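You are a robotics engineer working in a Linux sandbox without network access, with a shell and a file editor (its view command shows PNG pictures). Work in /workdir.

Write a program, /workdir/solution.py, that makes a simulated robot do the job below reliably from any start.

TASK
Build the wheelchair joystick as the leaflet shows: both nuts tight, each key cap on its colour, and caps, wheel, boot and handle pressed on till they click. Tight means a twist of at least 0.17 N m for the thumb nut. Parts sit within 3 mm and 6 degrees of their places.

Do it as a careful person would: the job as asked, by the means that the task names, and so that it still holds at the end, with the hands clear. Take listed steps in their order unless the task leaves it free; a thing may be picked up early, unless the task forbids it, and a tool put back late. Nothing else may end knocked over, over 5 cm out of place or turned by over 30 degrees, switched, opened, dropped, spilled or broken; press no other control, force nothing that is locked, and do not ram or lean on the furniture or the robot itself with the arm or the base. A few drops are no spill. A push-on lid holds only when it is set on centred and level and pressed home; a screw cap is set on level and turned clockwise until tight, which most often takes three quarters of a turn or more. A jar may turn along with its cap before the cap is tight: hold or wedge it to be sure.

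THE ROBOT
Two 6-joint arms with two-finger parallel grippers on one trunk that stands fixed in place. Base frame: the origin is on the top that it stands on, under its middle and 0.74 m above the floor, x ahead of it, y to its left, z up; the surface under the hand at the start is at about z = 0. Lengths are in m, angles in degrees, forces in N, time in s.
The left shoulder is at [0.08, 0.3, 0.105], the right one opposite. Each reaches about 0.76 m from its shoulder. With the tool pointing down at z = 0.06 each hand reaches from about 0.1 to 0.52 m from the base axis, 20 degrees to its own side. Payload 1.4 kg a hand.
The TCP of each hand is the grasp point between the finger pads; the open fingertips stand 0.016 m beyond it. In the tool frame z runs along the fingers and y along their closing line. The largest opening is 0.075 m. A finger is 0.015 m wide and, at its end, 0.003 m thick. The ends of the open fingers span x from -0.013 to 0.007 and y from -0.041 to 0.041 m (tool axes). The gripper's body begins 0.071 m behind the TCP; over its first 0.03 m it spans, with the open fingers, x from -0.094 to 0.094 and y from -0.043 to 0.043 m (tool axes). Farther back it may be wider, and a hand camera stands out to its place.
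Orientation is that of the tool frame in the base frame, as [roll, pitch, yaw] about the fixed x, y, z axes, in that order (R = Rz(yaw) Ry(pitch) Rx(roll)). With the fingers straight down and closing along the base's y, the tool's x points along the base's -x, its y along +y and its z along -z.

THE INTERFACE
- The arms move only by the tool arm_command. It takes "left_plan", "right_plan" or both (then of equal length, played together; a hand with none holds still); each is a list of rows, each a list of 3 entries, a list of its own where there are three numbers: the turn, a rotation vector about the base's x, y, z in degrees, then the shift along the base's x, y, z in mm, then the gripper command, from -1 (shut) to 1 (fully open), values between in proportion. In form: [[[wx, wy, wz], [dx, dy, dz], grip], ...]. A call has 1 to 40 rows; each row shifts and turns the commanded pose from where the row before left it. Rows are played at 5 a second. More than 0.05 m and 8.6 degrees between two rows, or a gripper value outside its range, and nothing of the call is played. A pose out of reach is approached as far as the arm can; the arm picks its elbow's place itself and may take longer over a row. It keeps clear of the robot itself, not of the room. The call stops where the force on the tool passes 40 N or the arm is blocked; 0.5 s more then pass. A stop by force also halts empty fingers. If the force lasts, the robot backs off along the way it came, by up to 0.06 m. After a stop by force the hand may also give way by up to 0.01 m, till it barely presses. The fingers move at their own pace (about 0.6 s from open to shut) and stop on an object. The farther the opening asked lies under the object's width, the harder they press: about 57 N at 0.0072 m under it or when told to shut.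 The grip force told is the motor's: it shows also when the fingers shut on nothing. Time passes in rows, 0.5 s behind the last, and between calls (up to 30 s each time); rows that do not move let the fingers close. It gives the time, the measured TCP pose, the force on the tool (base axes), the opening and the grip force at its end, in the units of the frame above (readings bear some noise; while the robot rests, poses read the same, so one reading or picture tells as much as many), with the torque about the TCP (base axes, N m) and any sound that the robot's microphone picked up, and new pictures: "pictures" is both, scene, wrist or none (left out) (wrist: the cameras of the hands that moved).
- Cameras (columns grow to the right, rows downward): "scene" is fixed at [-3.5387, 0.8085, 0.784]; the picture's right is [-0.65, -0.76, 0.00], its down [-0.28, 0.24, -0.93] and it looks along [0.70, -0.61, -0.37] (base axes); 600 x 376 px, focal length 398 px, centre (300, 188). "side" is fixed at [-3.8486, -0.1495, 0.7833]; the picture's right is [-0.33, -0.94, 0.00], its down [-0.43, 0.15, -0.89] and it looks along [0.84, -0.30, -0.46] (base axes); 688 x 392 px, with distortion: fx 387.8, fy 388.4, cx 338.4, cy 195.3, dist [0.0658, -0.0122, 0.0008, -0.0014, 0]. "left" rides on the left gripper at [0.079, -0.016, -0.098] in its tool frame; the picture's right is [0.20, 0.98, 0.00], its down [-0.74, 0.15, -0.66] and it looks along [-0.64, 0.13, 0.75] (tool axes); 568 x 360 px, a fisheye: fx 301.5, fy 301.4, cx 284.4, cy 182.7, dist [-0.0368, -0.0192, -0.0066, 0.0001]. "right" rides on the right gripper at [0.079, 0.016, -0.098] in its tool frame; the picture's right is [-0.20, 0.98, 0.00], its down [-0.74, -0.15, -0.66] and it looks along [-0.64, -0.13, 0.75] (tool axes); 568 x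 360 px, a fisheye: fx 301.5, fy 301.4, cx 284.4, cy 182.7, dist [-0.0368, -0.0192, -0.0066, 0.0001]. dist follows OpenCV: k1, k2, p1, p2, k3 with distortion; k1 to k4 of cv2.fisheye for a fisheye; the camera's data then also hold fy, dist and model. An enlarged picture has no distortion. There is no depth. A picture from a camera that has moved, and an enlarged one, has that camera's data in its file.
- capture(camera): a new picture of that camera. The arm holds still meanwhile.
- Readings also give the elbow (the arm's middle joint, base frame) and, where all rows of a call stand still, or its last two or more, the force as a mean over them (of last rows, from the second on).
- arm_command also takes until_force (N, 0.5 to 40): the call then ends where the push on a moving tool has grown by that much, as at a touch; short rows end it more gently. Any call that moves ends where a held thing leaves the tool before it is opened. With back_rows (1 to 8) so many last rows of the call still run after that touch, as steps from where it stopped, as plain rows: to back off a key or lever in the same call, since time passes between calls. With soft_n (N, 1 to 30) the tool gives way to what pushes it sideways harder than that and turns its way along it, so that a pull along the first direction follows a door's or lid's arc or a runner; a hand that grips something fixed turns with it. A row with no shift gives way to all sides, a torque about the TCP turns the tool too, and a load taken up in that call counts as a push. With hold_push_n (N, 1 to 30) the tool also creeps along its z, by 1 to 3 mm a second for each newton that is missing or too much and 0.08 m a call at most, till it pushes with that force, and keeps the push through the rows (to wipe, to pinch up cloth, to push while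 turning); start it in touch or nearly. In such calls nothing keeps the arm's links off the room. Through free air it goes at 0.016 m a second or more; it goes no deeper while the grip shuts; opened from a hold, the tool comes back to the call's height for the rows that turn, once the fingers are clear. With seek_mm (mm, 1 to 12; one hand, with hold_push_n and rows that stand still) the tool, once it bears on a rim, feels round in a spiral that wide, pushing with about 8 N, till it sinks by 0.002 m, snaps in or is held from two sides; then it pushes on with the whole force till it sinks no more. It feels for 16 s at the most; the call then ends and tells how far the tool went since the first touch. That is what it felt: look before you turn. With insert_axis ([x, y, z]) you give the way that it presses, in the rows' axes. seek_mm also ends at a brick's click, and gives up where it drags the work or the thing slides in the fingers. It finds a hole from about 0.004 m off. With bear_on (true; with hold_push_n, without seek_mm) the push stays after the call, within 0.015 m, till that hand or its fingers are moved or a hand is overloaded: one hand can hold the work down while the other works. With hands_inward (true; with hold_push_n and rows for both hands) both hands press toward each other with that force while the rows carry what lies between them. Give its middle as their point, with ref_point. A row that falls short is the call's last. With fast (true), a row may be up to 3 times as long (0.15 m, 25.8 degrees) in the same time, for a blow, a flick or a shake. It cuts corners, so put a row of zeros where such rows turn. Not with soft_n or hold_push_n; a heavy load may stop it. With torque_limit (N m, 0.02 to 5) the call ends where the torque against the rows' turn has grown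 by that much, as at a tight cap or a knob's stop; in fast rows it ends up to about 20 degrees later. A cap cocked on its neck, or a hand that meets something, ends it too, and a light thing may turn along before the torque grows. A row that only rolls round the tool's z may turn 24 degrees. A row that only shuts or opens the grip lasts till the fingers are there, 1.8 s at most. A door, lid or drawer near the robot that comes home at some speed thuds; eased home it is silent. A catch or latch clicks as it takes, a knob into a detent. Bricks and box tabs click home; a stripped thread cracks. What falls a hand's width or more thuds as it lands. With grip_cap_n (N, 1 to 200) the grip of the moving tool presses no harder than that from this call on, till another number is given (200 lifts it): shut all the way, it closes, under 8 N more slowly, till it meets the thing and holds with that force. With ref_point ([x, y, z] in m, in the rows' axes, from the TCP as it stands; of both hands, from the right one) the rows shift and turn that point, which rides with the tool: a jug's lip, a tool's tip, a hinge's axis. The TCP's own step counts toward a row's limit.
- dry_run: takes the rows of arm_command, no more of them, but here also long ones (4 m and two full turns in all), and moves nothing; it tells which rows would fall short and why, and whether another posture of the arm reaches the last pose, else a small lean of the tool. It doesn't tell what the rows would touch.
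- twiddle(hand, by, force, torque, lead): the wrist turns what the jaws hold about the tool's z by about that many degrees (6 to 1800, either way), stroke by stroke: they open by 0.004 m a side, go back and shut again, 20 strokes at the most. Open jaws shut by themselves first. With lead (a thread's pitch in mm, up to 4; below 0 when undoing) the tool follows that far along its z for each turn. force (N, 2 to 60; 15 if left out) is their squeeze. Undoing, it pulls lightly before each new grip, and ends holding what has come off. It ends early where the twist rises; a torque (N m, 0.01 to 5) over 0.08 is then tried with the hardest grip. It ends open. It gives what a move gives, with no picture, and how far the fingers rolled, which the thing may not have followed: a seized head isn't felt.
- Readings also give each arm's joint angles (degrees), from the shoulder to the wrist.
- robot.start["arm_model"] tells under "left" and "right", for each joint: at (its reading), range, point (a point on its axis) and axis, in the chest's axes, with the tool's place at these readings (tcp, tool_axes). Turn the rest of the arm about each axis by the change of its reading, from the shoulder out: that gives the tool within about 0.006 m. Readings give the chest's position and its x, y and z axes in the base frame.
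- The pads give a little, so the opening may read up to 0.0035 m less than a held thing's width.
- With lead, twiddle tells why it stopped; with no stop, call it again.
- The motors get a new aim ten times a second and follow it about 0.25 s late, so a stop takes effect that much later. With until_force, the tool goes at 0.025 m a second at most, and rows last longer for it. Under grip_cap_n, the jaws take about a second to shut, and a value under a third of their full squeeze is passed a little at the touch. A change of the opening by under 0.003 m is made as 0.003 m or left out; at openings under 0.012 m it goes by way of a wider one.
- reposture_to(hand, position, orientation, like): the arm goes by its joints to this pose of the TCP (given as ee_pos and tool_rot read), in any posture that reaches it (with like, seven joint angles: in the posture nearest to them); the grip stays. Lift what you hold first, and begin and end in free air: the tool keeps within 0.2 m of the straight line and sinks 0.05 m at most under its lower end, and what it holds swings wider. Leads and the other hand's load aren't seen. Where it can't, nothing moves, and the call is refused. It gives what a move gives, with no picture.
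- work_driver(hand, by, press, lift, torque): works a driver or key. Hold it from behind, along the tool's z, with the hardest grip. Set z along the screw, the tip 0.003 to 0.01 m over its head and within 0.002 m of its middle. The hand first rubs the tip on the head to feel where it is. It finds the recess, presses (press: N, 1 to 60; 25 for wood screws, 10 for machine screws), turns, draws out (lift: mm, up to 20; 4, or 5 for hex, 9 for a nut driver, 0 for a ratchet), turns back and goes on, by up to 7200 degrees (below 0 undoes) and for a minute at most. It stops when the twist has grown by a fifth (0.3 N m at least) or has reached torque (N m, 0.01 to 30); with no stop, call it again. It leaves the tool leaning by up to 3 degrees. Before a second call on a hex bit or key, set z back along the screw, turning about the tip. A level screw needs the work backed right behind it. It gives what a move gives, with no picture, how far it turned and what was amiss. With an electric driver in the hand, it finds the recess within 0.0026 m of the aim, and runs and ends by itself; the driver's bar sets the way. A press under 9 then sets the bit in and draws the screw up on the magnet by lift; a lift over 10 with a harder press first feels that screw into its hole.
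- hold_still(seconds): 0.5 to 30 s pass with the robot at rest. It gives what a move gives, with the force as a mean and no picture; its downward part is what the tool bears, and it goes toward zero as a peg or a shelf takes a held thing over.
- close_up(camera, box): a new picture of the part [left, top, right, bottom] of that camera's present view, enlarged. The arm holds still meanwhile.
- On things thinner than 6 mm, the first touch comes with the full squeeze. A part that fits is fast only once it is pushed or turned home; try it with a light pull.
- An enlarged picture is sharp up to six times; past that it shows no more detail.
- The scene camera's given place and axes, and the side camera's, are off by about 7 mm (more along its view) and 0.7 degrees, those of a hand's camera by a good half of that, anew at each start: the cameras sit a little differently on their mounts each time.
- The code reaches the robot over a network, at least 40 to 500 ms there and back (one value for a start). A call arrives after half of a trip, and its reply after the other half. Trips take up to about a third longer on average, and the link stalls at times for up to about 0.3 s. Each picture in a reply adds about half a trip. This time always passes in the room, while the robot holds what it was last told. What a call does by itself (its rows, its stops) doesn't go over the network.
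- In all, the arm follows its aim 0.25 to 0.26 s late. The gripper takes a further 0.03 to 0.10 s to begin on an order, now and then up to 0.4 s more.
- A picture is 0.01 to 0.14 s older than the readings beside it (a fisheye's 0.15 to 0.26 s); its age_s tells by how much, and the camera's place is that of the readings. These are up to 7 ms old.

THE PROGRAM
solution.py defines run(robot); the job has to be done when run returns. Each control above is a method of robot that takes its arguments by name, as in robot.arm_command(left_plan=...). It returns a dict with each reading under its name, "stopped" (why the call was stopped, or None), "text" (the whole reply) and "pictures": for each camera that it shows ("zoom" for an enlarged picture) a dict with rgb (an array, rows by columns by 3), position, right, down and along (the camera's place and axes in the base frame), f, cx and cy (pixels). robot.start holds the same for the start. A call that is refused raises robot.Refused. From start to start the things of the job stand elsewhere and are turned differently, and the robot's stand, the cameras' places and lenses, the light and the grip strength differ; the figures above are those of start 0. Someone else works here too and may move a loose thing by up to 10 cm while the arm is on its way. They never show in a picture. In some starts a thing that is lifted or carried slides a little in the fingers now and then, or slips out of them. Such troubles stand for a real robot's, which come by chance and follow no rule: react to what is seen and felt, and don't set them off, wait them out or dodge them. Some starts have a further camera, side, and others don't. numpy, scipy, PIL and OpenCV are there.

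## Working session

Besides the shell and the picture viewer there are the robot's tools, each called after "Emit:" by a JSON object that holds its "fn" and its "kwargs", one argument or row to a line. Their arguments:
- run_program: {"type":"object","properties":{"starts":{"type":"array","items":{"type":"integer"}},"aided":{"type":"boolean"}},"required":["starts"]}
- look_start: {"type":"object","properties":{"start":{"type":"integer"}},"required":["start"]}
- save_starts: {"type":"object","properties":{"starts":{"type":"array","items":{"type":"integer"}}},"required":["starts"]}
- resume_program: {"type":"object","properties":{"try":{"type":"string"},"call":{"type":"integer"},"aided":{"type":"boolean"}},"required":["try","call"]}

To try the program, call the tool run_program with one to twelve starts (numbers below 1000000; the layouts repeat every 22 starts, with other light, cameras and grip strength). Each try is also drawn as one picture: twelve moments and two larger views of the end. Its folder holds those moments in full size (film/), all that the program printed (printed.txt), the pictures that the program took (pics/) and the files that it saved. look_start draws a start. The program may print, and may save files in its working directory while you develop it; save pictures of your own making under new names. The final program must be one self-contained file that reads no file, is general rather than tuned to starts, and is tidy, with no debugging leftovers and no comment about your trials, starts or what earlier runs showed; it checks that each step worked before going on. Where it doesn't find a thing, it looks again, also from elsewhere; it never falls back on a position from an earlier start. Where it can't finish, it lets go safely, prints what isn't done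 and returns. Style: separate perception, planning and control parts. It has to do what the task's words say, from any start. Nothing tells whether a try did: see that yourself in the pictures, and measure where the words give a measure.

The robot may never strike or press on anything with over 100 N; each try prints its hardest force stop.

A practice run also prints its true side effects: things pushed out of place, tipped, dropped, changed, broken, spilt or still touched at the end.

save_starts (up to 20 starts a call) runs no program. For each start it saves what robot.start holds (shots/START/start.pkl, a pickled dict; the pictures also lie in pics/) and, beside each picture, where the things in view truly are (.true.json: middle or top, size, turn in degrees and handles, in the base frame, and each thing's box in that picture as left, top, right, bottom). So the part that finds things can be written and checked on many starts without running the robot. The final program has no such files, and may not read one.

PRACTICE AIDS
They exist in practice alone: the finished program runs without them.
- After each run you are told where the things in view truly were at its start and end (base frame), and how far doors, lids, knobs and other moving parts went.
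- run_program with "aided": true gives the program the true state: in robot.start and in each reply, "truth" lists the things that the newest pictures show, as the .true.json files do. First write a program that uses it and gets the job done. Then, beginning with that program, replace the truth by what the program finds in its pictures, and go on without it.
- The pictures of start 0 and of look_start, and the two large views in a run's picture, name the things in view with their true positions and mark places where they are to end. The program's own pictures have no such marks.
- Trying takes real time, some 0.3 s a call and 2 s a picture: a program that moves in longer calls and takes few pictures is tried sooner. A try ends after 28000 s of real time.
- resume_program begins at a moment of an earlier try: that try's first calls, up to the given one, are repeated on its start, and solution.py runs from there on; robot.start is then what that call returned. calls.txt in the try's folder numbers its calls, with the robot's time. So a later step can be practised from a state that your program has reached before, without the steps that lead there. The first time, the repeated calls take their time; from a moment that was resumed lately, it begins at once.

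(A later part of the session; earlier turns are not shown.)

Emit:
{"fn": "run_program", "kwargs": {
  "starts": [61,50,46,49,44,25,26,29,30,35,36,38],
  "aided": true
}}

```text
start 61: the program ran to its end; ended at 1737 s after 783 calls; force stops 0; side effects: none; picture: runs/037_start61/film.png
truly, at the start (base frame, m): joystick case middle [0.279, -0.299, 0.028], turned -26.0 degrees; stick unit middle [0.415, -0.164, 0.043], turned -68.0 degrees; circuit board middle [0.009, -0.149, 0.01], turned 117.0 degrees; joystick cover middle [0.303, -0.077, 0.01], turned -35.0 degrees; thumb nut middle [0.408, -0.362, 0.007], turned -57.0 degrees; key cap middle [0.519, -0.315, 0.006], turned 50.0 degrees; key cap middle [0.414, -0.238, 0.006], turned -153.0 degrees; speed wheel middle [0.432, -0.273, 0.008], turned 45.0 degrees; rubber boot middle [0.347, -0.646, 0.013], turned 25.0 degrees; stick handle middle [0.218, -0.442, 0.014], turned -44.0 degrees; calculator middle [0.24, 0.311, 0.01], turned -53.0 degrees; joystick leaflet middle [0.533, -0.036, 0.133], turned -53.0 degrees
truly, at the end (base frame, m): joystick case middle [0.345, -0.413, 0.028], turned -30.0 degrees; stick unit middle [0.37, -0.429, 0.047], turned -30.0 degrees; circuit board middle [0.318, -0.397, 0.018], turned -31.0 degrees; joystick cover middle [0.345, -0.413, 0.043], turned -31.0 degrees; thumb nut middle [0.411, -0.452, 0.05], turned -132.0 degrees; thumb nut middle [0.279, -0.374, 0.05], turned -103.0 degrees; key cap middle [0.343, -0.392, 0.05], turned 164.0 degrees; key cap middle [0.334, -0.407, 0.05], turned 9.0 degrees; key cap middle [0.325, -0.423, 0.05], turned -174.0 degrees; speed wheel middle [0.308, -0.391, 0.053], turned 15.0 degrees; rubber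 boot middle [0.37, -0.429, 0.057], turned -9.0 degrees; stick handle middle [0.37, -0.429, 0.099], turned 149.0 degrees; calculator middle [0.24, 0.311, 0.01], turned -53.0 degrees
calls 783 clock 1737.3 cpu 173

start 50: the program ran to its end; ended at 1710 s after 798 calls; force stops 0; side effects: none; picture: runs/037_start50/film.png
truly, at the start (base frame, m): joystick case middle [0.373, -0.135, 0.028], turned 44.0 degrees; stick unit middle [0.347, -0.048, 0.043], turned -36.0 degrees; circuit board middle [0.098, -0.081, 0.01], turned -46.0 degrees; joystick cover middle [0.152, 0.062, 0.01], turned -50.0 degrees; thumb nut middle [0.61, -0.164, 0.007], turned 178.0 degrees; key cap middle [0.484, -0.318, 0.006], turned 90.0 degrees; key cap middle [0.26, -0.439, 0.006], turned 114.0 degrees; speed wheel middle [0.37, -0.368, 0.008], turned -106.0 degrees; rubber boot middle [0.261, -0.248, 0.013], turned 24.0 degrees; stick handle middle [0.441, -0.163, 0.014], turned 128.0 degrees; calculator middle [0.24, 0.382, 0.01], turned -53.0 degrees; joystick leaflet middle [0.486, 0.078, 0.133], turned -45.0 degrees
truly, at the end (base frame, m): joystick case middle [0.233, -0.501, 0.028], turned -42.0 degrees; stick unit middle [0.255, -0.521, 0.047], turned -42.0 degrees; circuit board middle [0.21, -0.481, 0.018], turned -42.0 degrees; joystick cover middle [0.234, -0.501, 0.043], turned -42.0 degrees; thumb nut middle [0.29, -0.552, 0.05], turned 43.0 degrees; thumb nut middle [0.175, -0.45, 0.05], turned 53.0 degrees; key cap middle [0.237, -0.48, 0.05], turned 145.0 degrees; key cap middle [0.225, -0.493, 0.05], turned -68.0 degrees; key cap middle [0.213, -0.507, 0.05], turned 126.0 degrees; speed wheel middle [0.202, -0.473, 0.053],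 turned -136.0 degrees; rubber boot middle [0.256, -0.521, 0.057], turned -33.0 degrees; stick handle middle [0.255, -0.521, 0.099], turned 134.0 degrees; calculator middle [0.24, 0.382, 0.01], turned -53.0 degrees; joystick leaflet middle [0.486, 0.078, 0.133], turned -45.0 degrees
Setback with the circuit board: the circuit board is not where it was.
calls 798 clock 1710.1 cpu 182

start 46: the program ran to its end; ended at 1721 s after 854 calls; force stops 0; side effects: none; picture: runs/037_start46/film.png
truly, at the start (base frame, m): joystick case middle [0.193, -0.2, 0.028], turned 72.0 degrees; stick unit middle [0.239, 0.143, 0.043], turned 21.0 degrees; joystick cover middle [0.25, -0.04, 0.01], turned -44.0 degrees; thumb nut middle [0.398, -0.272, 0.007], turned -173.0 degrees; thumb nut middle [0.315, -0.457, 0.007], turned -131.0 degrees; key cap middle [0.557, -0.36, 0.006], turned -164.0 degrees; key cap middle [0.409, -0.172, 0.006], turned 176.0 degrees; key cap middle [0.365, -0.144, 0.006], turned 96.0 degrees; speed wheel middle [0.316, -0.342, 0.008], turned -131.0 degrees; rubber boot middle [0.32, -0.256, 0.013], turned -92.0 degrees; stick handle middle [0.52, -0.294, 0.014], turned -152.0 degrees; calculator middle [0.24, 0.382, 0.01], turned -53.0 degrees; joystick leaflet middle [0.533, -0.003, 0.133], turned -45.0 degrees
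truly, at the end (base frame, m): joystick case middle [0.267, -0.515, 0.028], turned -48.0 degrees; stick unit middle [0.287, -0.537, 0.047], turned 43.0 degrees; circuit board middle [0.247, -0.492, 0.018], turned -47.0 degrees; joystick cover middle [0.267, -0.515, 0.043], turned -47.0 degrees; thumb nut middle [0.215, -0.458, 0.05], turned 105.0 degrees; thumb nut middle [0.319, -0.572, 0.05], turned 158.0 degrees; key cap middle [0.272, -0.494, 0.05], turned 148.0 degrees; key cap middle [0.259, -0.506, 0.05], turned -158.0 degrees; key cap middle [0.245, -0.518, 0.05], turned 113.0 degrees; speed wheel middle [0.238, -0.483, 0.053], turned 179.0 degrees; rubber boot middle [0.287, -0.537, 0.057], turned -146.0 degrees; stick handle middle [0.287, -0.537, 0.099], turned 179.0 degrees; calculator middle [0.24, 0.382, 0.01], turned -53.0 degrees
calls 854 clock 1721.2 cpu 170

start 49: the program ran to its end; ended at 1220 s after 591 calls; force stops 0; side effects: none; picture: runs/037_start49/film.png
truly, at the start (base frame, m): joystick case middle [0.272, -0.135, 0.028], turned 76.0 degrees; stick unit middle [0.048, -0.077, 0.043], turned -112.0 degrees; circuit board middle [0.091, -0.155, 0.01], turned 145.0 degrees; joystick cover middle [0.191, -0.047, 0.01], turned -138.0 degrees; key cap middle [0.297, -0.296, 0.006], turned 6.0 degrees; key cap middle [0.472, -0.195, 0.006], turned 82.0 degrees; key cap middle [0.401, -0.24, 0.006], turned -93.0 degrees; speed wheel middle [0.244, -0.339, 0.008], turned -26.0 degrees; rubber boot middle [0.267, -0.396, 0.013], turned -151.0 degrees; stick handle middle [0.442, -0.332, 0.014], turned 103.0 degrees; calculator middle [0.24, 0.382, 0.01], turned -53.0 degrees; joystick leaflet middle [0.461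, 0.051, 0.133], turned -58.0 degrees
truly, at the end (base frame, m): joystick case middle [0.291, -0.148, 0.028], turned 34.0 degrees; stick unit middle [0.315, -0.131, 0.047], turned 124.0 degrees; circuit board middle [0.264, -0.165, 0.018], turned 34.0 degrees; joystick cover middle [0.29, -0.148, 0.044], turned 34.0 degrees; thumb nut middle [0.145, -0.31, 0.007], turned 177.0 degrees; key cap middle [0.297, -0.296, 0.006], turned 6.0 degrees; key cap middle [0.472, -0.195, 0.006], turned 82.0 degrees; key cap middle [0.401, -0.24, 0.006], turned -93.0 degrees; speed wheel middle [0.252, -0.055, 0.008], turned 27.0 degrees; rubber boot middle [0.33, -0.415, 0.013], turned -152.0 degrees; stick handle middle [0.275, -0.514, 0.014], turned 133.0 degrees; calculator middle [0.24, 0.382, 0.01], turned -53.0 degrees; joystick leaflet middle [0.461, 0.051, 0.133], turned -58.0 degrees
Setback with the thumb nut: something keeps the fingers from the thumb nut.
Setback with the thumb nut: something keeps the fingers from the thumb nut.
Setback with the thumb nut: something keeps the fingers from the thumb nut.
Setback with the thumb nut: something keeps the fingers from the thumb nut.
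Setback with the thumb nut: something keeps the fingers from the thumb nut.
Setback with the thumb nut: the rubber boot is not where it was.
Setback with the thumb nut: something keeps the fingers from the thumb nut.
Setback with the thumb nut: something keeps the fingers from the thumb nut.
Setback with the thumb nut: something keeps the fingers from the thumb nut.
Setback with the thumb nut: something keeps the fingers from the thumb nut.
Stopped: the thumb nut could not be fitted. Not done: thumb nut, thumb nut, green cap, yellow cap, red cap, speed wheel, rubber boot, handle.
calls 591 clock 1220.2 cpu 321

start 44: the program ran to its end; ended at 1740 s after 832 calls; force stops 0; side effects: none; picture: runs/037_start44/film.png
truly, at the start (base frame, m): joystick case middle [0.325, -0.176, 0.028], turned -42.0 degrees; stick unit middle [0.326, 0.008, 0.043], turned -148.0 degrees; circuit board middle [0.197, -0.264, 0.01], turned -77.0 degrees; joystick cover middle [0.17, 0.143, 0.01], turned 47.0 degrees; thumb nut middle [0.382, -0.024, 0.007], turned 34.0 degrees; key cap middle [0.542, -0.228, 0.006], turned -103.0 degrees; key cap middle [0.278, -0.427, 0.006], turned 45.0 degrees; key cap middle [0.234, -0.186, 0.006], turned -28.0 degrees; speed wheel middle [0.341, -0.057, 0.008], turned -101.0 degrees; rubber boot middle [0.424, -0.304, 0.013], turned 68.0 degrees; stick handle middle [0.522, -0.163, 0.014], turned -64.0 degrees; calculator middle [0.24, 0.382, 0.01], turned -53.0 degrees; joystick leaflet middle [0.555, 0.013, 0.133], turned -47.0 degrees
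truly, at the end (base frame, m): joystick case middle [0.254, -0.51, 0.028], turned -49.0 degrees; stick unit middle [0.274, -0.532, 0.047], turned -139.0 degrees; circuit board middle [0.234, -0.486, 0.018], turned -50.0 degrees; joystick cover middle [0.254, -0.51, 0.043], turned -49.0 degrees; thumb nut middle [0.305, -0.568, 0.05], turned -21.0 degrees; thumb nut middle [0.204, -0.452, 0.05], turned -9.0 degrees; key cap middle [0.26, -0.489, 0.05], turned 24.0 degrees; key cap middle [0.246, -0.501, 0.05], turned 88.0 degrees; key cap middle [0.233, -0.512, 0.05], turned -19.0 degrees; speed wheel middle [0.226, -0.477, 0.053], turned 170.0 degrees; rubber boot middle [0.274, -0.532, 0.057], turned 11.0 degrees; stick handle middle [0.274, -0.532, 0.099], turned 138.0 degrees; calculator middle [0.24, 0.382, 0.01], turned -53.0 degrees
calls 832 clock 1740.1 cpu 165

start 25: the program ran to its end; ended at 2123 s after 862 calls; force stops 0; side effects: none; picture: runs/037_start25/film.png
truly, at the start (base frame, m): joystick case middle [0.171, -0.207, 0.028], turned -89.0 degrees; stick unit middle [0.354, -0.334, 0.043], turned -40.0 degrees; circuit board middle [0.28, -0.164, 0.01], turned 127.0 degrees; joystick cover middle [0.37, 0.092, 0.01], turned -101.0 degrees; thumb nut middle [0.312, -0.075, 0.007], turned -149.0 degrees; thumb nut middle [0.377, -0.391, 0.007], turned -2.0 degrees; key cap middle [0.379, -0.24, 0.006], turned 95.0 degrees; key cap middle [0.256, -0.259, 0.006], turned -75.0 degrees; speed wheel middle [0.355, -0.134, 0.008], turned 124.0 degrees; rubber boot middle [0.391, -0.072, 0.013], turned -137.0 degrees; stick handle middle [0.124, -0.461, 0.014], turned -95.0 degrees; joystick leaflet middle [0.563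, -0.101, 0.133], turned -90.0 degrees; calculator middle [0.64, 0.3, 0.01], turned -98.0 degrees; ruler middle [0.66, -0.57, 0.002], turned -82.0 degrees; target ball middle [0.233, 0.692, 0.035], turned -90.0 degrees
truly, at the end (base frame, m): joystick case middle [0.309, -0.461, 0.028], turned -30.0 degrees; stick unit middle [0.335, -0.476, 0.047], turned -30.0 degrees; circuit board middle [0.282, -0.446, 0.018], turned -30.0 degrees; joystick cover middle [0.309, -0.461, 0.043], turned -30.0 degrees; thumb nut middle [0.376, -0.5, 0.05], turned 119.0 degrees; thumb nut middle [0.243, -0.423, 0.05], turned -52.0 degrees; key cap middle [0.308, -0.44, 0.05], turned 139.0 degrees; key cap middle [0.299, -0.455, 0.05], turned -29.0 degrees; key cap middle [0.29, -0.471, 0.05], turned 147.0 degrees; speed wheel middle [0.272, -0.44, 0.053], turned 72.0 degrees; rubber boot middle [0.335, -0.476, 0.057], turned 157.0 degrees; stick handle middle [0.335, -0.476, 0.099], turned 149.0 degrees; target ball middle [0.233, 0.692, 0.035], turned -90.0 degrees; target ball middle [0.157, 0.736, 0.035], turned -90.0 degrees; target ball middle [0.233, 0.78, 0.035], turned -90.0 degrees; ball holder middle [0.195, 0.78, 0.006], turned -90.0 degrees
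Setback with the rubber boot: the rubber boot is not where it was.
calls 862 clock 2122.6 cpu 189

start 26: the program ran to its end; ended at 1743 s after 845 calls; force stops 0; side effects: none; picture: runs/037_start26/film.png
truly, at the start (base frame, m): joystick case middle [0.258, -0.181, 0.028], turned 91.0 degrees; stick unit middle [0.178, -0.142, 0.043], turned -56.0 degrees; circuit board middle [0.279, -0.02, 0.01], turned 92.0 degrees; joystick cover middle [0.401, 0.015, 0.01], turned 116.0 degrees; thumb nut middle [0.246, -0.617, 0.007], turned -23.0 degrees; thumb nut middle [0.409, -0.207, 0.007], turned -67.0 degrees; key cap middle [0.442, -0.432, 0.006], turned -169.0 degrees; key cap middle [0.341, -0.216, 0.006], turned 44.0 degrees; key cap middle [0.214, -0.479, 0.006], turned -132.0 degrees; speed wheel middle [0.427, -0.387, 0.008], turned -72.0 degrees; rubber boot middle [0.369, -0.297, 0.013], turned 28.0 degrees; stick handle middle [0.135, -0.403, 0.014], turned 13.0 degrees; joystick leaflet middle [0.584, -0.163, 0.133], turned -88.0 degrees; calculator middle [0.64, 0.2, 0.01], turned -98.0 degrees; target ball middle [0.233, 0.592, 0.035], turned -90.0 degrees; cone holder middle [0.355, 0.69, 0.011], turned -90.0 degrees
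truly, at the end (base frame, m): joystick case middle [0.304, -0.126, 0.028], turned 38.0 degrees; stick unit middle [0.328, -0.108, 0.047], turned -52.0 degrees; circuit board middle [0.279, -0.145, 0.018], turned 37.0 degrees; joystick cover middle [0.304, -0.127, 0.043], turned 37.0 degrees; thumb nut middle [0.365, -0.079, 0.05], turned 57.0 degrees; thumb nut middle [0.243, -0.173, 0.05], turned -66.0 degrees; key cap middle [0.283, -0.12, 0.05], turned -25.0 degrees; key cap middle [0.294, -0.134, 0.05], turned 153.0 degrees; key cap middle [0.305, -0.148, 0.05], turned 42.0 degrees; speed wheel middle [0.27, -0.153, 0.053], turned 12.0 degrees; rubber boot middle [0.328, -0.108, 0.057], turned 66.0 degrees; stick handle middle [0.328, -0.108, 0.099], turned -142.0 degrees; target ball middle [0.233, 0.592, 0.035], turned -90.0 degrees; target ball middle [0.157, 0.636, 0.035], turned -90.0 degrees; target ball middle [0.233, 0.68, 0.035], turned -90.0 degrees; ball holder middle [0.195, 0.68, 0.006], turned -90.0 degrees
Setback with the handle: the handle slipped out of the fingers.
calls 845 clock 1743.2 cpu 204

start 29: the program ran to its end; ended at 1764 s after 810 calls; force stops 0; side effects: none; picture: runs/037_start29/film.png
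truly, at the start (base frame, m): joystick case middle [0.263, -0.191, 0.028], turned -44.0 degrees; stick unit middle [0.333, -0.138, 0.043], turned 125.0 degrees; circuit board middle [0.232, -0.366, 0.01], turned -41.0 degrees; joystick cover middle [0.148, 0.028, 0.01], turned 142.0 degrees; thumb nut middle [0.269, -0.067, 0.007], turned -107.0 degrees; thumb nut middle [0.435, -0.204, 0.007], turned 27.0 degrees; key cap middle [0.327, -0.3, 0.006], turned 16.0 degrees; key cap middle [0.441, -0.331, 0.006], turned 60.0 degrees; key cap middle [0.39, -0.235, 0.006], turned -57.0 degrees; speed wheel middle [0.346, -0.358, 0.008], turned -69.0 degrees; rubber boot middle [0.63, -0.267, 0.013], turned 127.0 degrees; stick handle middle [0.425, -0.267, 0.014], turned 57.0 degrees; calculator middle [0.24, 0.382, 0.01], turned -53.0 degrees; joystick leaflet middle [0.456, 0.076, 0.133], turned -41.0 degrees
truly, at the end (base frame, m): joystick case middle [0.273, -0.509, 0.028], turned -25.0 degrees; stick unit middle [0.299, -0.521, 0.047], turned 65.0 degrees; circuit board middle [0.244, -0.495, 0.018], turned -26.0 degrees; joystick cover middle [0.271, -0.509, 0.043], turned -25.0 degrees; thumb nut middle [0.203, -0.476, 0.05], turned 152.0 degrees; thumb nut middle [0.342, -0.541, 0.05], turned -61.0 degrees; key cap middle [0.268, -0.488, 0.05], turned 82.0 degrees; key cap middle [0.261, -0.504, 0.05], turned 125.0 degrees; key cap middle [0.253, -0.52, 0.05], turned -69.0 degrees; speed wheel middle [0.233, -0.491, 0.053], turned -83.0 degrees; rubber boot middle [0.299, -0.522, 0.057], turned 93.0 degrees; stick handle middle [0.299, -0.521, 0.099], turned 161.0 degrees; calculator middle [0.24, 0.382, 0.01], turned -53.0 degrees; joystick leaflet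 middle [0.456, 0.076, 0.133], turned -41.0 degrees
Setback with the cover: the cover is not where it was.
calls 810 clock 1764.3 cpu 172

start 30: the program ran to its end; ended at 1864 s after 858 calls; force stops 0; side effects: none; picture: runs/037_start30/film.png
truly, at the start (base frame, m): joystick case middle [0.19, -0.096, 0.028], turned 11.0 degrees; stick unit middle [0.379, -0.319, 0.043], turned 122.0 degrees; joystick cover middle [0.356, 0.051, 0.01], turned -82.0 degrees; thumb nut middle [0.196, -0.388, 0.007], turned -104.0 degrees; key cap middle [0.327, -0.292, 0.006], turned 41.0 degrees; key cap middle [0.422, -0.193, 0.006], turned -133.0 degrees; rubber boot middle [0.302, -0.455, 0.013], turned 144.0 degrees; stick handle middle [0.261, -0.633, 0.014], turned -81.0 degrees; joystick leaflet middle [0.585, -0.26, 0.133], turned -79.0 degrees; calculator middle [0.64, 0.2, 0.01], turned -98.0 degrees; target ball middle [0.233, 0.592, 0.035], turned -90.0 degrees; cone holder middle [0.355, 0.69, 0.011], turned -90.0 degrees; target ball middle [0.157, 0.636, 0.035], turned -90.0 degrees; target ball middle [0.233, 0.68, 0.035], turned -90.0 degrees; ball holder middle [0.195, 0.68, 0.006], turned -90.0 degrees
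truly, at the end (base frame, m): joystick case middle [0.349, -0.374, 0.028], turned -19.0 degrees; stick unit middle [0.378, -0.384, 0.047], turned 71.0 degrees; joystick cover middle [0.35, -0.374, 0.043], turned -19.0 degrees; thumb nut middle [0.277, -0.349, 0.05], turned -21.0 degrees; thumb nut middle [0.422, -0.399, 0.05], turned -89.0 degrees; key cap middle [0.345, -0.353, 0.05], turned 76.0 degrees; key cap middle [0.339, -0.37, 0.05], turned -148.0 degrees; key cap middle [0.333, -0.387, 0.05], turned -123.0 degrees; speed wheel middle [0.309, -0.36, 0.053], turned 76.0 degrees; rubber boot middle [0.379, -0.384, 0.057], turned 161.0 degrees; stick handle middle [0.378, -0.384, 0.099], turned 157.0 degrees; target ball middle [0.233, 0.592, 0.035], turned -90.0 degrees; target ball middle [0.157, 0.636, 0.035], turned -90.0 degrees; target ball middle [0.233, 0.68, 0.035], turned -90.0 degrees; ball holder middle [0.195, 0.68, 0.006], turned -90.0 degrees; joystick leaflet middle [0.585, -0.26, 0.133], turned -79.0 degrees
Setback with the thumb nut: the thumb nut is not where it was.
calls 858 clock 1863.9 cpu 178

start 35: the program ran to its end; ended at 1914 s after 776 calls; force stops 0; side effects: none; picture: runs/037_start35/film.png
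truly, at the start (base frame, m): joystick case middle [0.184, 0.01, 0.028], turned 1.0 degrees; stick unit middle [0.281, -0.1, 0.043], turned -95.0 degrees; circuit board middle [0.377, -0.008, 0.01], turned 17.0 degrees; joystick cover middle [0.262, 0.163, 0.01], turned 49.0 degrees; thumb nut middle [0.322, -0.237, 0.007], turned -3.0 degrees; thumb nut middle [0.436, -0.314, 0.007], turned -4.0 degrees; key cap middle [0.239, -0.285, 0.006], turned 163.0 degrees; speed wheel middle [0.389, -0.099, 0.008], turned 124.0 degrees; rubber boot middle [0.363, -0.163, 0.013], turned 15.0 degrees; stick handle middle [0.256, -0.198, 0.014], turned 80.0 degrees; calculator middle [0.64, 0.4, 0.01], turned -98.0 degrees; joystick leaflet middle [0.589, -0.028, 0.133], turned -84.0 degrees; ruler middle [0.66, -0.47, 0.002], turned -82.0 degrees
truly, at the end (base frame, m): joystick case middle [0.314, -0.424, 0.028], turned -30.0 degrees; stick unit middle [0.339, -0.439, 0.047], turned 150.0 degrees; circuit board middle [0.287, -0.409, 0.018], turned -30.0 degrees; joystick cover middle [0.314, -0.424, 0.043], turned -30.0 degrees; thumb nut middle [0.247, -0.386, 0.05], turned -62.0 degrees; key cap middle [0.312, -0.402, 0.05], turned 146.0 degrees; key cap middle [0.303, -0.418, 0.05], turned 46.0 degrees; key cap middle [0.294, -0.434, 0.05], turned -146.0 degrees; speed wheel middle [0.276, -0.403, 0.053], turned 64.0 degrees; rubber boot middle [0.34, -0.439, 0.057], turned -43.0 degrees; stick handle middle [0.339, -0.439, 0.099], turned 140.0 degrees; target ball middle [0.233, 0.792, 0.035], turned -90.0 degrees
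calls 776 clock 1914.2 cpu 164

start 36: the program ran to its end; ended at 1803 s after 879 calls; force stops 0; side effects: none; picture: runs/037_start36/film.png
truly, at the start (base frame, m): joystick case middle [0.302, -0.042, 0.028], turned 179.0 degrees; stick unit middle [0.26, 0.292, 0.043], turned 178.0 degrees; joystick cover middle [0.389, 0.201, 0.01], turned 104.0 degrees; key cap middle [0.311, 0.037, 0.006], turned -136.0 degrees; key cap middle [0.316, -0.19, 0.006], turned 72.0 degrees; speed wheel middle [0.281, -0.232, 0.008], turned -132.0 degrees; rubber boot middle [0.368, -0.164, 0.013], turned -38.0 degrees; stick handle middle [0.326, -0.325, 0.014], turned 177.0 degrees; joystick leaflet middle [0.591, 0.12, 0.133], turned -93.0 degrees; ruler middle [0.66, -0.37, 0.002], turned -82.0 degrees; calculator middle [0.64, 0.5, 0.01], turned -98.0 degrees
truly, at the end (base frame, m): joystick case middle [0.31, -0.423, 0.028], turned -20.0 degrees; stick unit middle [0.339, -0.433, 0.047], turned 70.0 degrees; joystick cover middle [0.311, -0.423, 0.043], turned -20.0 degrees; thumb nut middle [0.238, -0.397, 0.05], turned -67.0 degrees; thumb nut middle [0.383, -0.449, 0.05], turned 141.0 degrees; key cap middle [0.306, -0.402, 0.05], turned 174.0 degrees; key cap middle [0.299, -0.419, 0.05], turned -117.0 degrees; key cap middle [0.293, -0.436, 0.05], turned 119.0 degrees; speed wheel middle [0.27, -0.409, 0.053], turned -176.0 degrees; rubber boot middle [0.339, -0.434, 0.057], turned -82.0 degrees; stick handle middle [0.339, -0.433, 0.099], turned 162.0 degrees
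calls 879 clock 1803.2 cpu 178

start 38: the program ran to its end; ended at 1920 s after 795 calls; force stops 0; side effects: none; picture: runs/037_start38/film.png
truly, at the start (base frame, m): joystick case middle [0.087, -0.136, 0.028], turned 180.0 degrees; stick unit middle [0.377, -0.146, 0.043], turned -164.0 degrees; circuit board middle [0.149, -0.008, 0.01], turned -64.0 degrees; joystick cover middle [0.245, -0.13, 0.01], turned 104.0 degrees; thumb nut middle [0.22, -0.561, 0.007], turned 173.0 degrees; key cap middle [0.28, -0.277, 0.006], turned -26.0 degrees; key cap middle [0.284, -0.46, 0.006], turned -67.0 degrees; key cap middle [0.327, -0.111, 0.006], turned 176.0 degrees; speed wheel middle [0.261, -0.416, 0.008], turned 135.0 degrees; rubber boot middle [0.223, -0.292, 0.013], turned 51.0 degrees; joystick leaflet middle [0.55, -0.214, 0.133], turned -78.0 degrees; calculator middle [0.59, 0.25, 0.01], turned -98.0 degrees; ruler middle [0.61, -0.62, 0.002], turned -82.0 degrees; target ball middle [0.183, 0.642, 0.035], turned -90.0 degrees
truly, at the end (base frame, m): joystick case middle [0.348, -0.383, 0.028], turned -28.0 degrees; stick unit middle [0.374, -0.397, 0.047], turned 152.0 degrees; circuit board middle [0.32, -0.369, 0.018], turned -27.0 degrees; joystick cover middle [0.348, -0.384, 0.043], turned -28.0 degrees; thumb nut middle [0.416, -0.419, 0.05], turned -177.0 degrees; thumb nut middle [0.28, -0.347, 0.05], turned 99.0 degrees; key cap middle [0.346, -0.362, 0.05], turned -5.0 degrees; key cap middle [0.337, -0.378, 0.05], turned 30.0 degrees; key cap middle [0.329, -0.394, 0.05], turned -178.0 degrees; speed wheel middle [0.31, -0.364, 0.053], turned -145.0 degrees; rubber boot middle [0.375, -0.398, 0.057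], turned 70.0 degrees; stick handle middle [0.374, -0.397, 0.099], turned 154.0 degrees; target ball middle [0.183, 0.642, 0.035], turned -90.0 degrees; joystick leaflet middle [0.55, -0.214, 0.133], turned -78.0 degrees; target ball middle [0.107, 0.686, 0.035], turned -90.0 degrees; target ball middle [0.183, 0.73, 0.035], turned -90.0 degrees
Setback with the green cap: the green cap is not where it was.
calls 795 clock 1919.6 cpu 188
```

```bash
cd /workdir && grep -E "found|FOUND|TAKE|PUT|STEP|SETBACK|TRUTH" runs/037_start49/log.txt | cut -c1-330
```

```text
[125] found [('cover', array([183.94, -53.51,   0.13]), False), ('case', array([ 263.47, -142.51,   -0.44]), False), ('circuit board', array([  81.92, -159.68,   -0.3 ]), False), ('stick unit', array([ 40.3 , -80.8 ,   0.14]), False), ('lying handle', array([ 429.18, -342.43,   -0.23]), False), ('rubber boot', array([ 253.44, -4
[126] TAKE case [ 263.47 -142.51   -0.44] right 0 0 75.000
[133]       TRUTH joystick case [ 271. -134.   28.] yaw 76.000 tilt 0 moved [-1.  1.  0.]
[135]       TRUTH joystick case [ 271. -134.   50.] yaw 76.000 tilt 1 moved [ 0.  0. 22.]
[135] PUT case [ 282.25 -155.67    0.  ] 33.000
[137]       TRUTH joystick case [ 293. -144.   53.] yaw 34.000 tilt 0 moved [ 22. -10.   3.]
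[139]       TRUTH joystick case [ 291. -147.   32.] yaw 34.000 tilt 0 moved [ -2.  -3. -21.]
[140]       TRUTH joystick case [ 291. -148.   28.] yaw 34.000 tilt 0 moved [ 0. -1. -4.]
[143] STEP circuit board
[150] TAKE circuit board [  81.92 -159.68   -0.3 ] right 270 -15 40.000
[159]       TRUTH circuit board [  92. -151.   37.] yaw 145.000 tilt 0 moved [ 1.  4. 27.]
[159] PUT circuit board [ 275.8 -508.4    0. ] -14.000
[161]       TRUTH circuit board [ 312. -453.   97.] yaw -1.000 tilt 1 moved [ 220. -302.   60.]
[162]       TRUTH circuit board [ 294. -501.   38.] yaw -13.000 tilt 1 moved [-18. -48. -59.]
[164]       TRUTH circuit board [ 292. -499.   15.] yaw -13.000 tilt 1 moved [ -2.   2. -23.]
[165]       TRUTH circuit board [ 291. -499.   10.] yaw -13.000 tilt 1 moved [-1.  0. -5.]
[169] TAKE circuit board [ 275.02 -506.97    0.02] right 0 0 40.000
[176]       TRUTH circuit board [ 292. -498.   10.] yaw -13.000 tilt 0 moved [1. 1. 0.]
[178]       TRUTH circuit board [ 291. -498.   34.] yaw -13.000 tilt 0 moved [-1.  0. 24.]
[180]       TRUTH circuit board [ 266. -165.   73.] yaw 34.000 tilt 0 moved [-25. 333.  39.]
[183]       TRUTH circuit board [ 265. -165.   70.] yaw 34.000 tilt 0 moved [-1.  0. -3.]
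[184]       TRUTH circuit board [ 265. -166.   29.] yaw 34.000 tilt 0 moved [  0.  -1. -41.]
[185]       TRUTH circuit board [ 264. -166.   28.] yaw 34.000 tilt 0 moved [-1.  0. -1.]
[187]       TRUTH circuit board [ 264. -165.   27.] yaw 34.000 tilt 0 moved [ 0.  1. -1.]
[188]       TRUTH circuit board [ 264. -165.   23.] yaw 34.000 tilt 0 moved [ 0.  0. -4.]
[189]       TRUTH circuit board [ 264. -165.   18.] yaw 34.000 tilt 0 moved [ 0.  0. -5.]
[194] STEP stick unit
[195] TAKE stick unit [ 40.3  -80.8    0.14] right 45 40 32.000
[202]       TRUTH stick unit [ 49. -77.  43.] yaw -112.000 tilt 1 moved [1. 0. 0.]
[204]       TRUTH stick unit [ 52. -90.  66.] yaw -112.000 tilt 1 moved [  3. -13.  23.]
[204] PUT stick unit [ 348.38 -382.69    0.  ] -76.000
[206]       TRUTH stick unit [ 359. -369.  127.] yaw 106.000 tilt 1 moved [ 307. -279.   61.]
[207]       TRUTH stick unit [ 359. -370.   69.] yaw 105.000 tilt 1 moved [  0.  -1. -58.]
[209]       TRUTH stick unit [ 361. -372.   47.] yaw 105.000 tilt 0 moved [  2.  -2. -22.]
[210]       TRUTH stick unit [ 363. -372.   43.] yaw 105.000 tilt 1 moved [ 2.  0. -4.]
[211]       TRUTH stick unit [ 364. -372.   43.] yaw 105.000 tilt 0 moved [1. 0. 0.]
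[214] TAKE stick unit [ 351.35 -381.57   -0.4 ] right 90 0 32.000
[224]       TRUTH stick unit [ 364. -372.   66.] yaw 105.000 tilt 0 moved [ 0.  0. 23.]
[226]       TRUTH stick unit [ 317. -131.  103.] yaw 123.000 tilt 0 moved [-47. 241.  37.]
[229]       TRUTH stick unit [ 314. -132.  102.] yaw 124.000 tilt 0 moved [-3. -1. -1.]
[230]       TRUTH stick unit [ 313. -131.   62.] yaw 124.000 tilt 0 moved [ -1.   1. -40.]
[231]       TRUTH stick unit [ 315. -131.   60.] yaw 124.000 tilt 0 moved [ 2.  0. -2.]
[232]       TRUTH stick unit [ 313. -132.   56.] yaw 124.000 tilt 0 moved [-2. -1. -4.]
[233]       TRUTH stick unit [ 314. -131.   59.] yaw 124.000 tilt 0 moved [1. 1. 3.]
[235]       TRUTH stick unit [ 315. -130.   59.] yaw 124.000 tilt 0 moved [1. 1. 0.]
[236]       TRUTH stick unit [ 314. -131.   57.] yaw 124.000 tilt 0 moved [-1. -1. -2.]
[238]       TRUTH stick unit [ 314. -132.   57.] yaw 124.000 tilt 0 moved [ 0. -1.  0.]
[239]       TRUTH stick unit [ 315. -131.   58.] yaw 124.000 tilt 0 moved [1. 1. 1.]
[241]       TRUTH stick unit [ 315. -131.   53.] yaw 124.000 tilt 0 moved [ 0.  0. -5.]
[242]       TRUTH stick unit [ 315. -131.   47.] yaw 124.000 tilt 0 moved [ 0.  0. -6.]
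[247] STEP cover
[254] TAKE cover [183.94 -53.51   0.13] left 180 0 75.000
[261]       TRUTH joystick cover [191. -46.  10.] yaw -138.000 tilt 0 moved [0. 1. 0.]
[263]       TRUTH joystick cover [190. -44.  32.] yaw -138.000 tilt 1 moved [-1.  2. 22.]
[263] PUT cover [152.71 -14.68   0.  ] 72.000
[265]       TRUTH joystick cover [201. 130. 143.] yaw 147.000 tilt 6 moved [ 11. 174. 111.]
[266]       TRUTH joystick cover [159. -11.  36.] yaw 73.000 tilt 1 moved [ -42. -141. -107.]
[268]       TRUTH joystick cover [159.  -8.  14.] yaw 73.000 tilt 1 moved [  0.   3. -22.]
[269]       TRUTH joystick cover [159.  -7.  10.] yaw 73.000 tilt 0 moved [ 0.  1. -4.]
[270]       TRUTH joystick cover [159.  -8.  10.] yaw 73.000 tilt 0 moved [ 0. -1.  0.]
[275] TAKE cover [153.22 -14.13   0.81] right 0 0 75.000
[284]       TRUTH joystick cover [158.  -7.  10.] yaw 73.000 tilt 0 moved [-1.  1.  0.]
[286]       TRUTH joystick cover [159.  -7.  32.] yaw 73.000 tilt 1 moved [ 1.  0. 22.]
[288]       TRUTH joystick cover [ 326. -200.  104.] yaw 34.000 tilt 0 moved [ 167. -193.   72.]
[291]       TRUTH joystick cover [ 290. -147.  103.] yaw 34.000 tilt 0 moved [-36.  53.  -1.]
[292]       TRUTH joystick cover [ 290. -147.   68.] yaw 34.000 tilt 0 moved [  0.   0. -35.]
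[293]       TRUTH joystick cover [ 290. -148.   64.] yaw 34.000 tilt 0 moved [ 0. -1. -4.]
[295]       TRUTH joystick cover [ 290. -148.   66.] yaw 34.000 tilt 0 moved [0. 0. 2.]
[296]       TRUTH joystick cover [ 290. -148.   68.] yaw 34.000 tilt 0 moved [0. 0. 2.]
[297]       TRUTH joystick cover [ 290. -148.   63.] yaw 34.000 tilt 0 moved [ 0.  0. -5.]
[298]       TRUTH joystick cover [ 290. -148.   55.] yaw 34.000 tilt 0 moved [ 0.  0. -8.]
[299]       TRUTH joystick cover [ 290. -148.   50.] yaw 34.000 tilt 0 moved [ 0.  0. -5.]
[300]       TRUTH joystick cover [ 290. -148.   44.] yaw 34.000 tilt 0 moved [ 0.  0. -6.]
[305] STEP thumb nut
[306] TAKE lying handle [ 429.18 -342.43   -0.23] right 0 0 54.000
[313]       TRUTH stick handle [ 442. -332.   14.] yaw 91.000 tilt 79 moved [0. 0. 0.]
[315]       TRUTH stick handle [ 442. -332.   38.] yaw 89.000 tilt 79 moved [ 0.  0. 24.]
[315] PUT lying handle [ 260.74 -522.94    0.  ] -48.000
[317]       TRUTH stick handle [ 277. -512.   44.] yaw 122.000 tilt 79 moved [-165. -180.    6.]
[319]       TRUTH stick handle [ 276. -514.   21.] yaw 122.000 tilt 79 moved [ -1.  -2. -23.]
[320]       TRUTH stick handle [ 275. -514.   14.] yaw 122.000 tilt 80 moved [-1.  0. -7.]
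[322]       TRUTH stick handle [ 275. -514.   14.] yaw 133.000 tilt 79 moved [0. 0. 0.]
[324] TAKE speed wheel [ 230.68 -345.44   -0.27] right 15 0 43.500
[331]       TRUTH speed wheel [ 243. -338.    9.] yaw -27.000 tilt 0 moved [-1.  1.  1.]
[333]       TRUTH speed wheel [ 243. -338.   35.] yaw -27.000 tilt 1 moved [ 0.  0. 26.]
[333] PUT speed wheel [244.7 -63.6   0. ] 52.000
[334]       TRUTH speed wheel [ 244. -338.   35.] yaw -27.000 tilt 1 moved [1. 0. 0.]
[335]       TRUTH speed wheel [253. -53.  38.] yaw 27.000 tilt 0 moved [  9. 285.   3.]
[337]       TRUTH speed wheel [252. -55.  10.] yaw 27.000 tilt 0 moved [ -1.  -2. -28.]
[338]       TRUTH speed wheel [252. -54.   8.] yaw 27.000 tilt 0 moved [ 0.  1. -2.]
[339]       TRUTH speed wheel [252. -55.   8.] yaw 27.000 tilt 0 moved [ 0. -1.  0.]
[345] TAKE thumb nut [ 133.25 -315.24   -0.2 ] right 0 -42 43.500
[352] SETBACK something keeps the fingers from the thumb nut
[371] STEP thumb nut
[372] TAKE thumb nut [ 133.35 -316.18    0.05] right 330 -42 43.500
[379] SETBACK something keeps the fingers from the thumb nut
[398] STEP thumb nut
[402] TAKE thumb nut [ 133.2  -316.28    0.05] right 0 -42 33.500
[409] SETBACK something keeps the fingers from the thumb nut
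[428] STEP thumb nut
[429] TAKE thumb nut [ 133.13 -315.93    0.05] right 330 -42 33.500
[435] SETBACK something keeps the fingers from the thumb nut
[454] FOUND thumb nut [ 535.03 -442.73   -0.09] 5.432
[454] STEP thumb nut
[455] TAKE thumb nut [ 133.32 -316.13    0.07] right 330 -42 33.500
[461] SETBACK something keeps the fingers from the thumb nut
[480] STEP thumb nut
[481] TAKE rubber boot [ 253.44 -403.94    0.22] right 330 0 64.500
[483]       TRUTH rubber boot [ 330. -415.   13.] yaw -152.000 tilt 0 moved [ 63. -19.   0.]
[484] SETBACK the rubber boot is not where it was
[503] FOUND rubber boot [ 315.35 -424.05   -0.23] -3.801
[503] STEP thumb nut
[504] TAKE thumb nut [ 133.33 -316.14    0.06] right 345 -42 43.500
[510] SETBACK something keeps the fingers from the thumb nut
[529] FOUND thumb nut [ 534.22 -441.44   -0.02] 5.281
[529] STEP thumb nut
[530] TAKE thumb nut [ 133.25 -315.58    0.03] right 345 -42 33.500
[536] SETBACK something keeps the fingers from the thumb nut
[555] FOUND thumb nut [ 534.59 -441.91   -0.01] 4.143
[555] STEP thumb nut
[556] TAKE thumb nut [ 133.41 -316.23    0.08] right 0 -42 33.500
[562] SETBACK something keeps the fingers from the thumb nut
[581] STEP thumb nut
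[582] TAKE thumb nut [ 133.34 -315.84    0.05] right 345 -42 33.500
[588] SETBACK something keeps the fingers from the thumb nut
```

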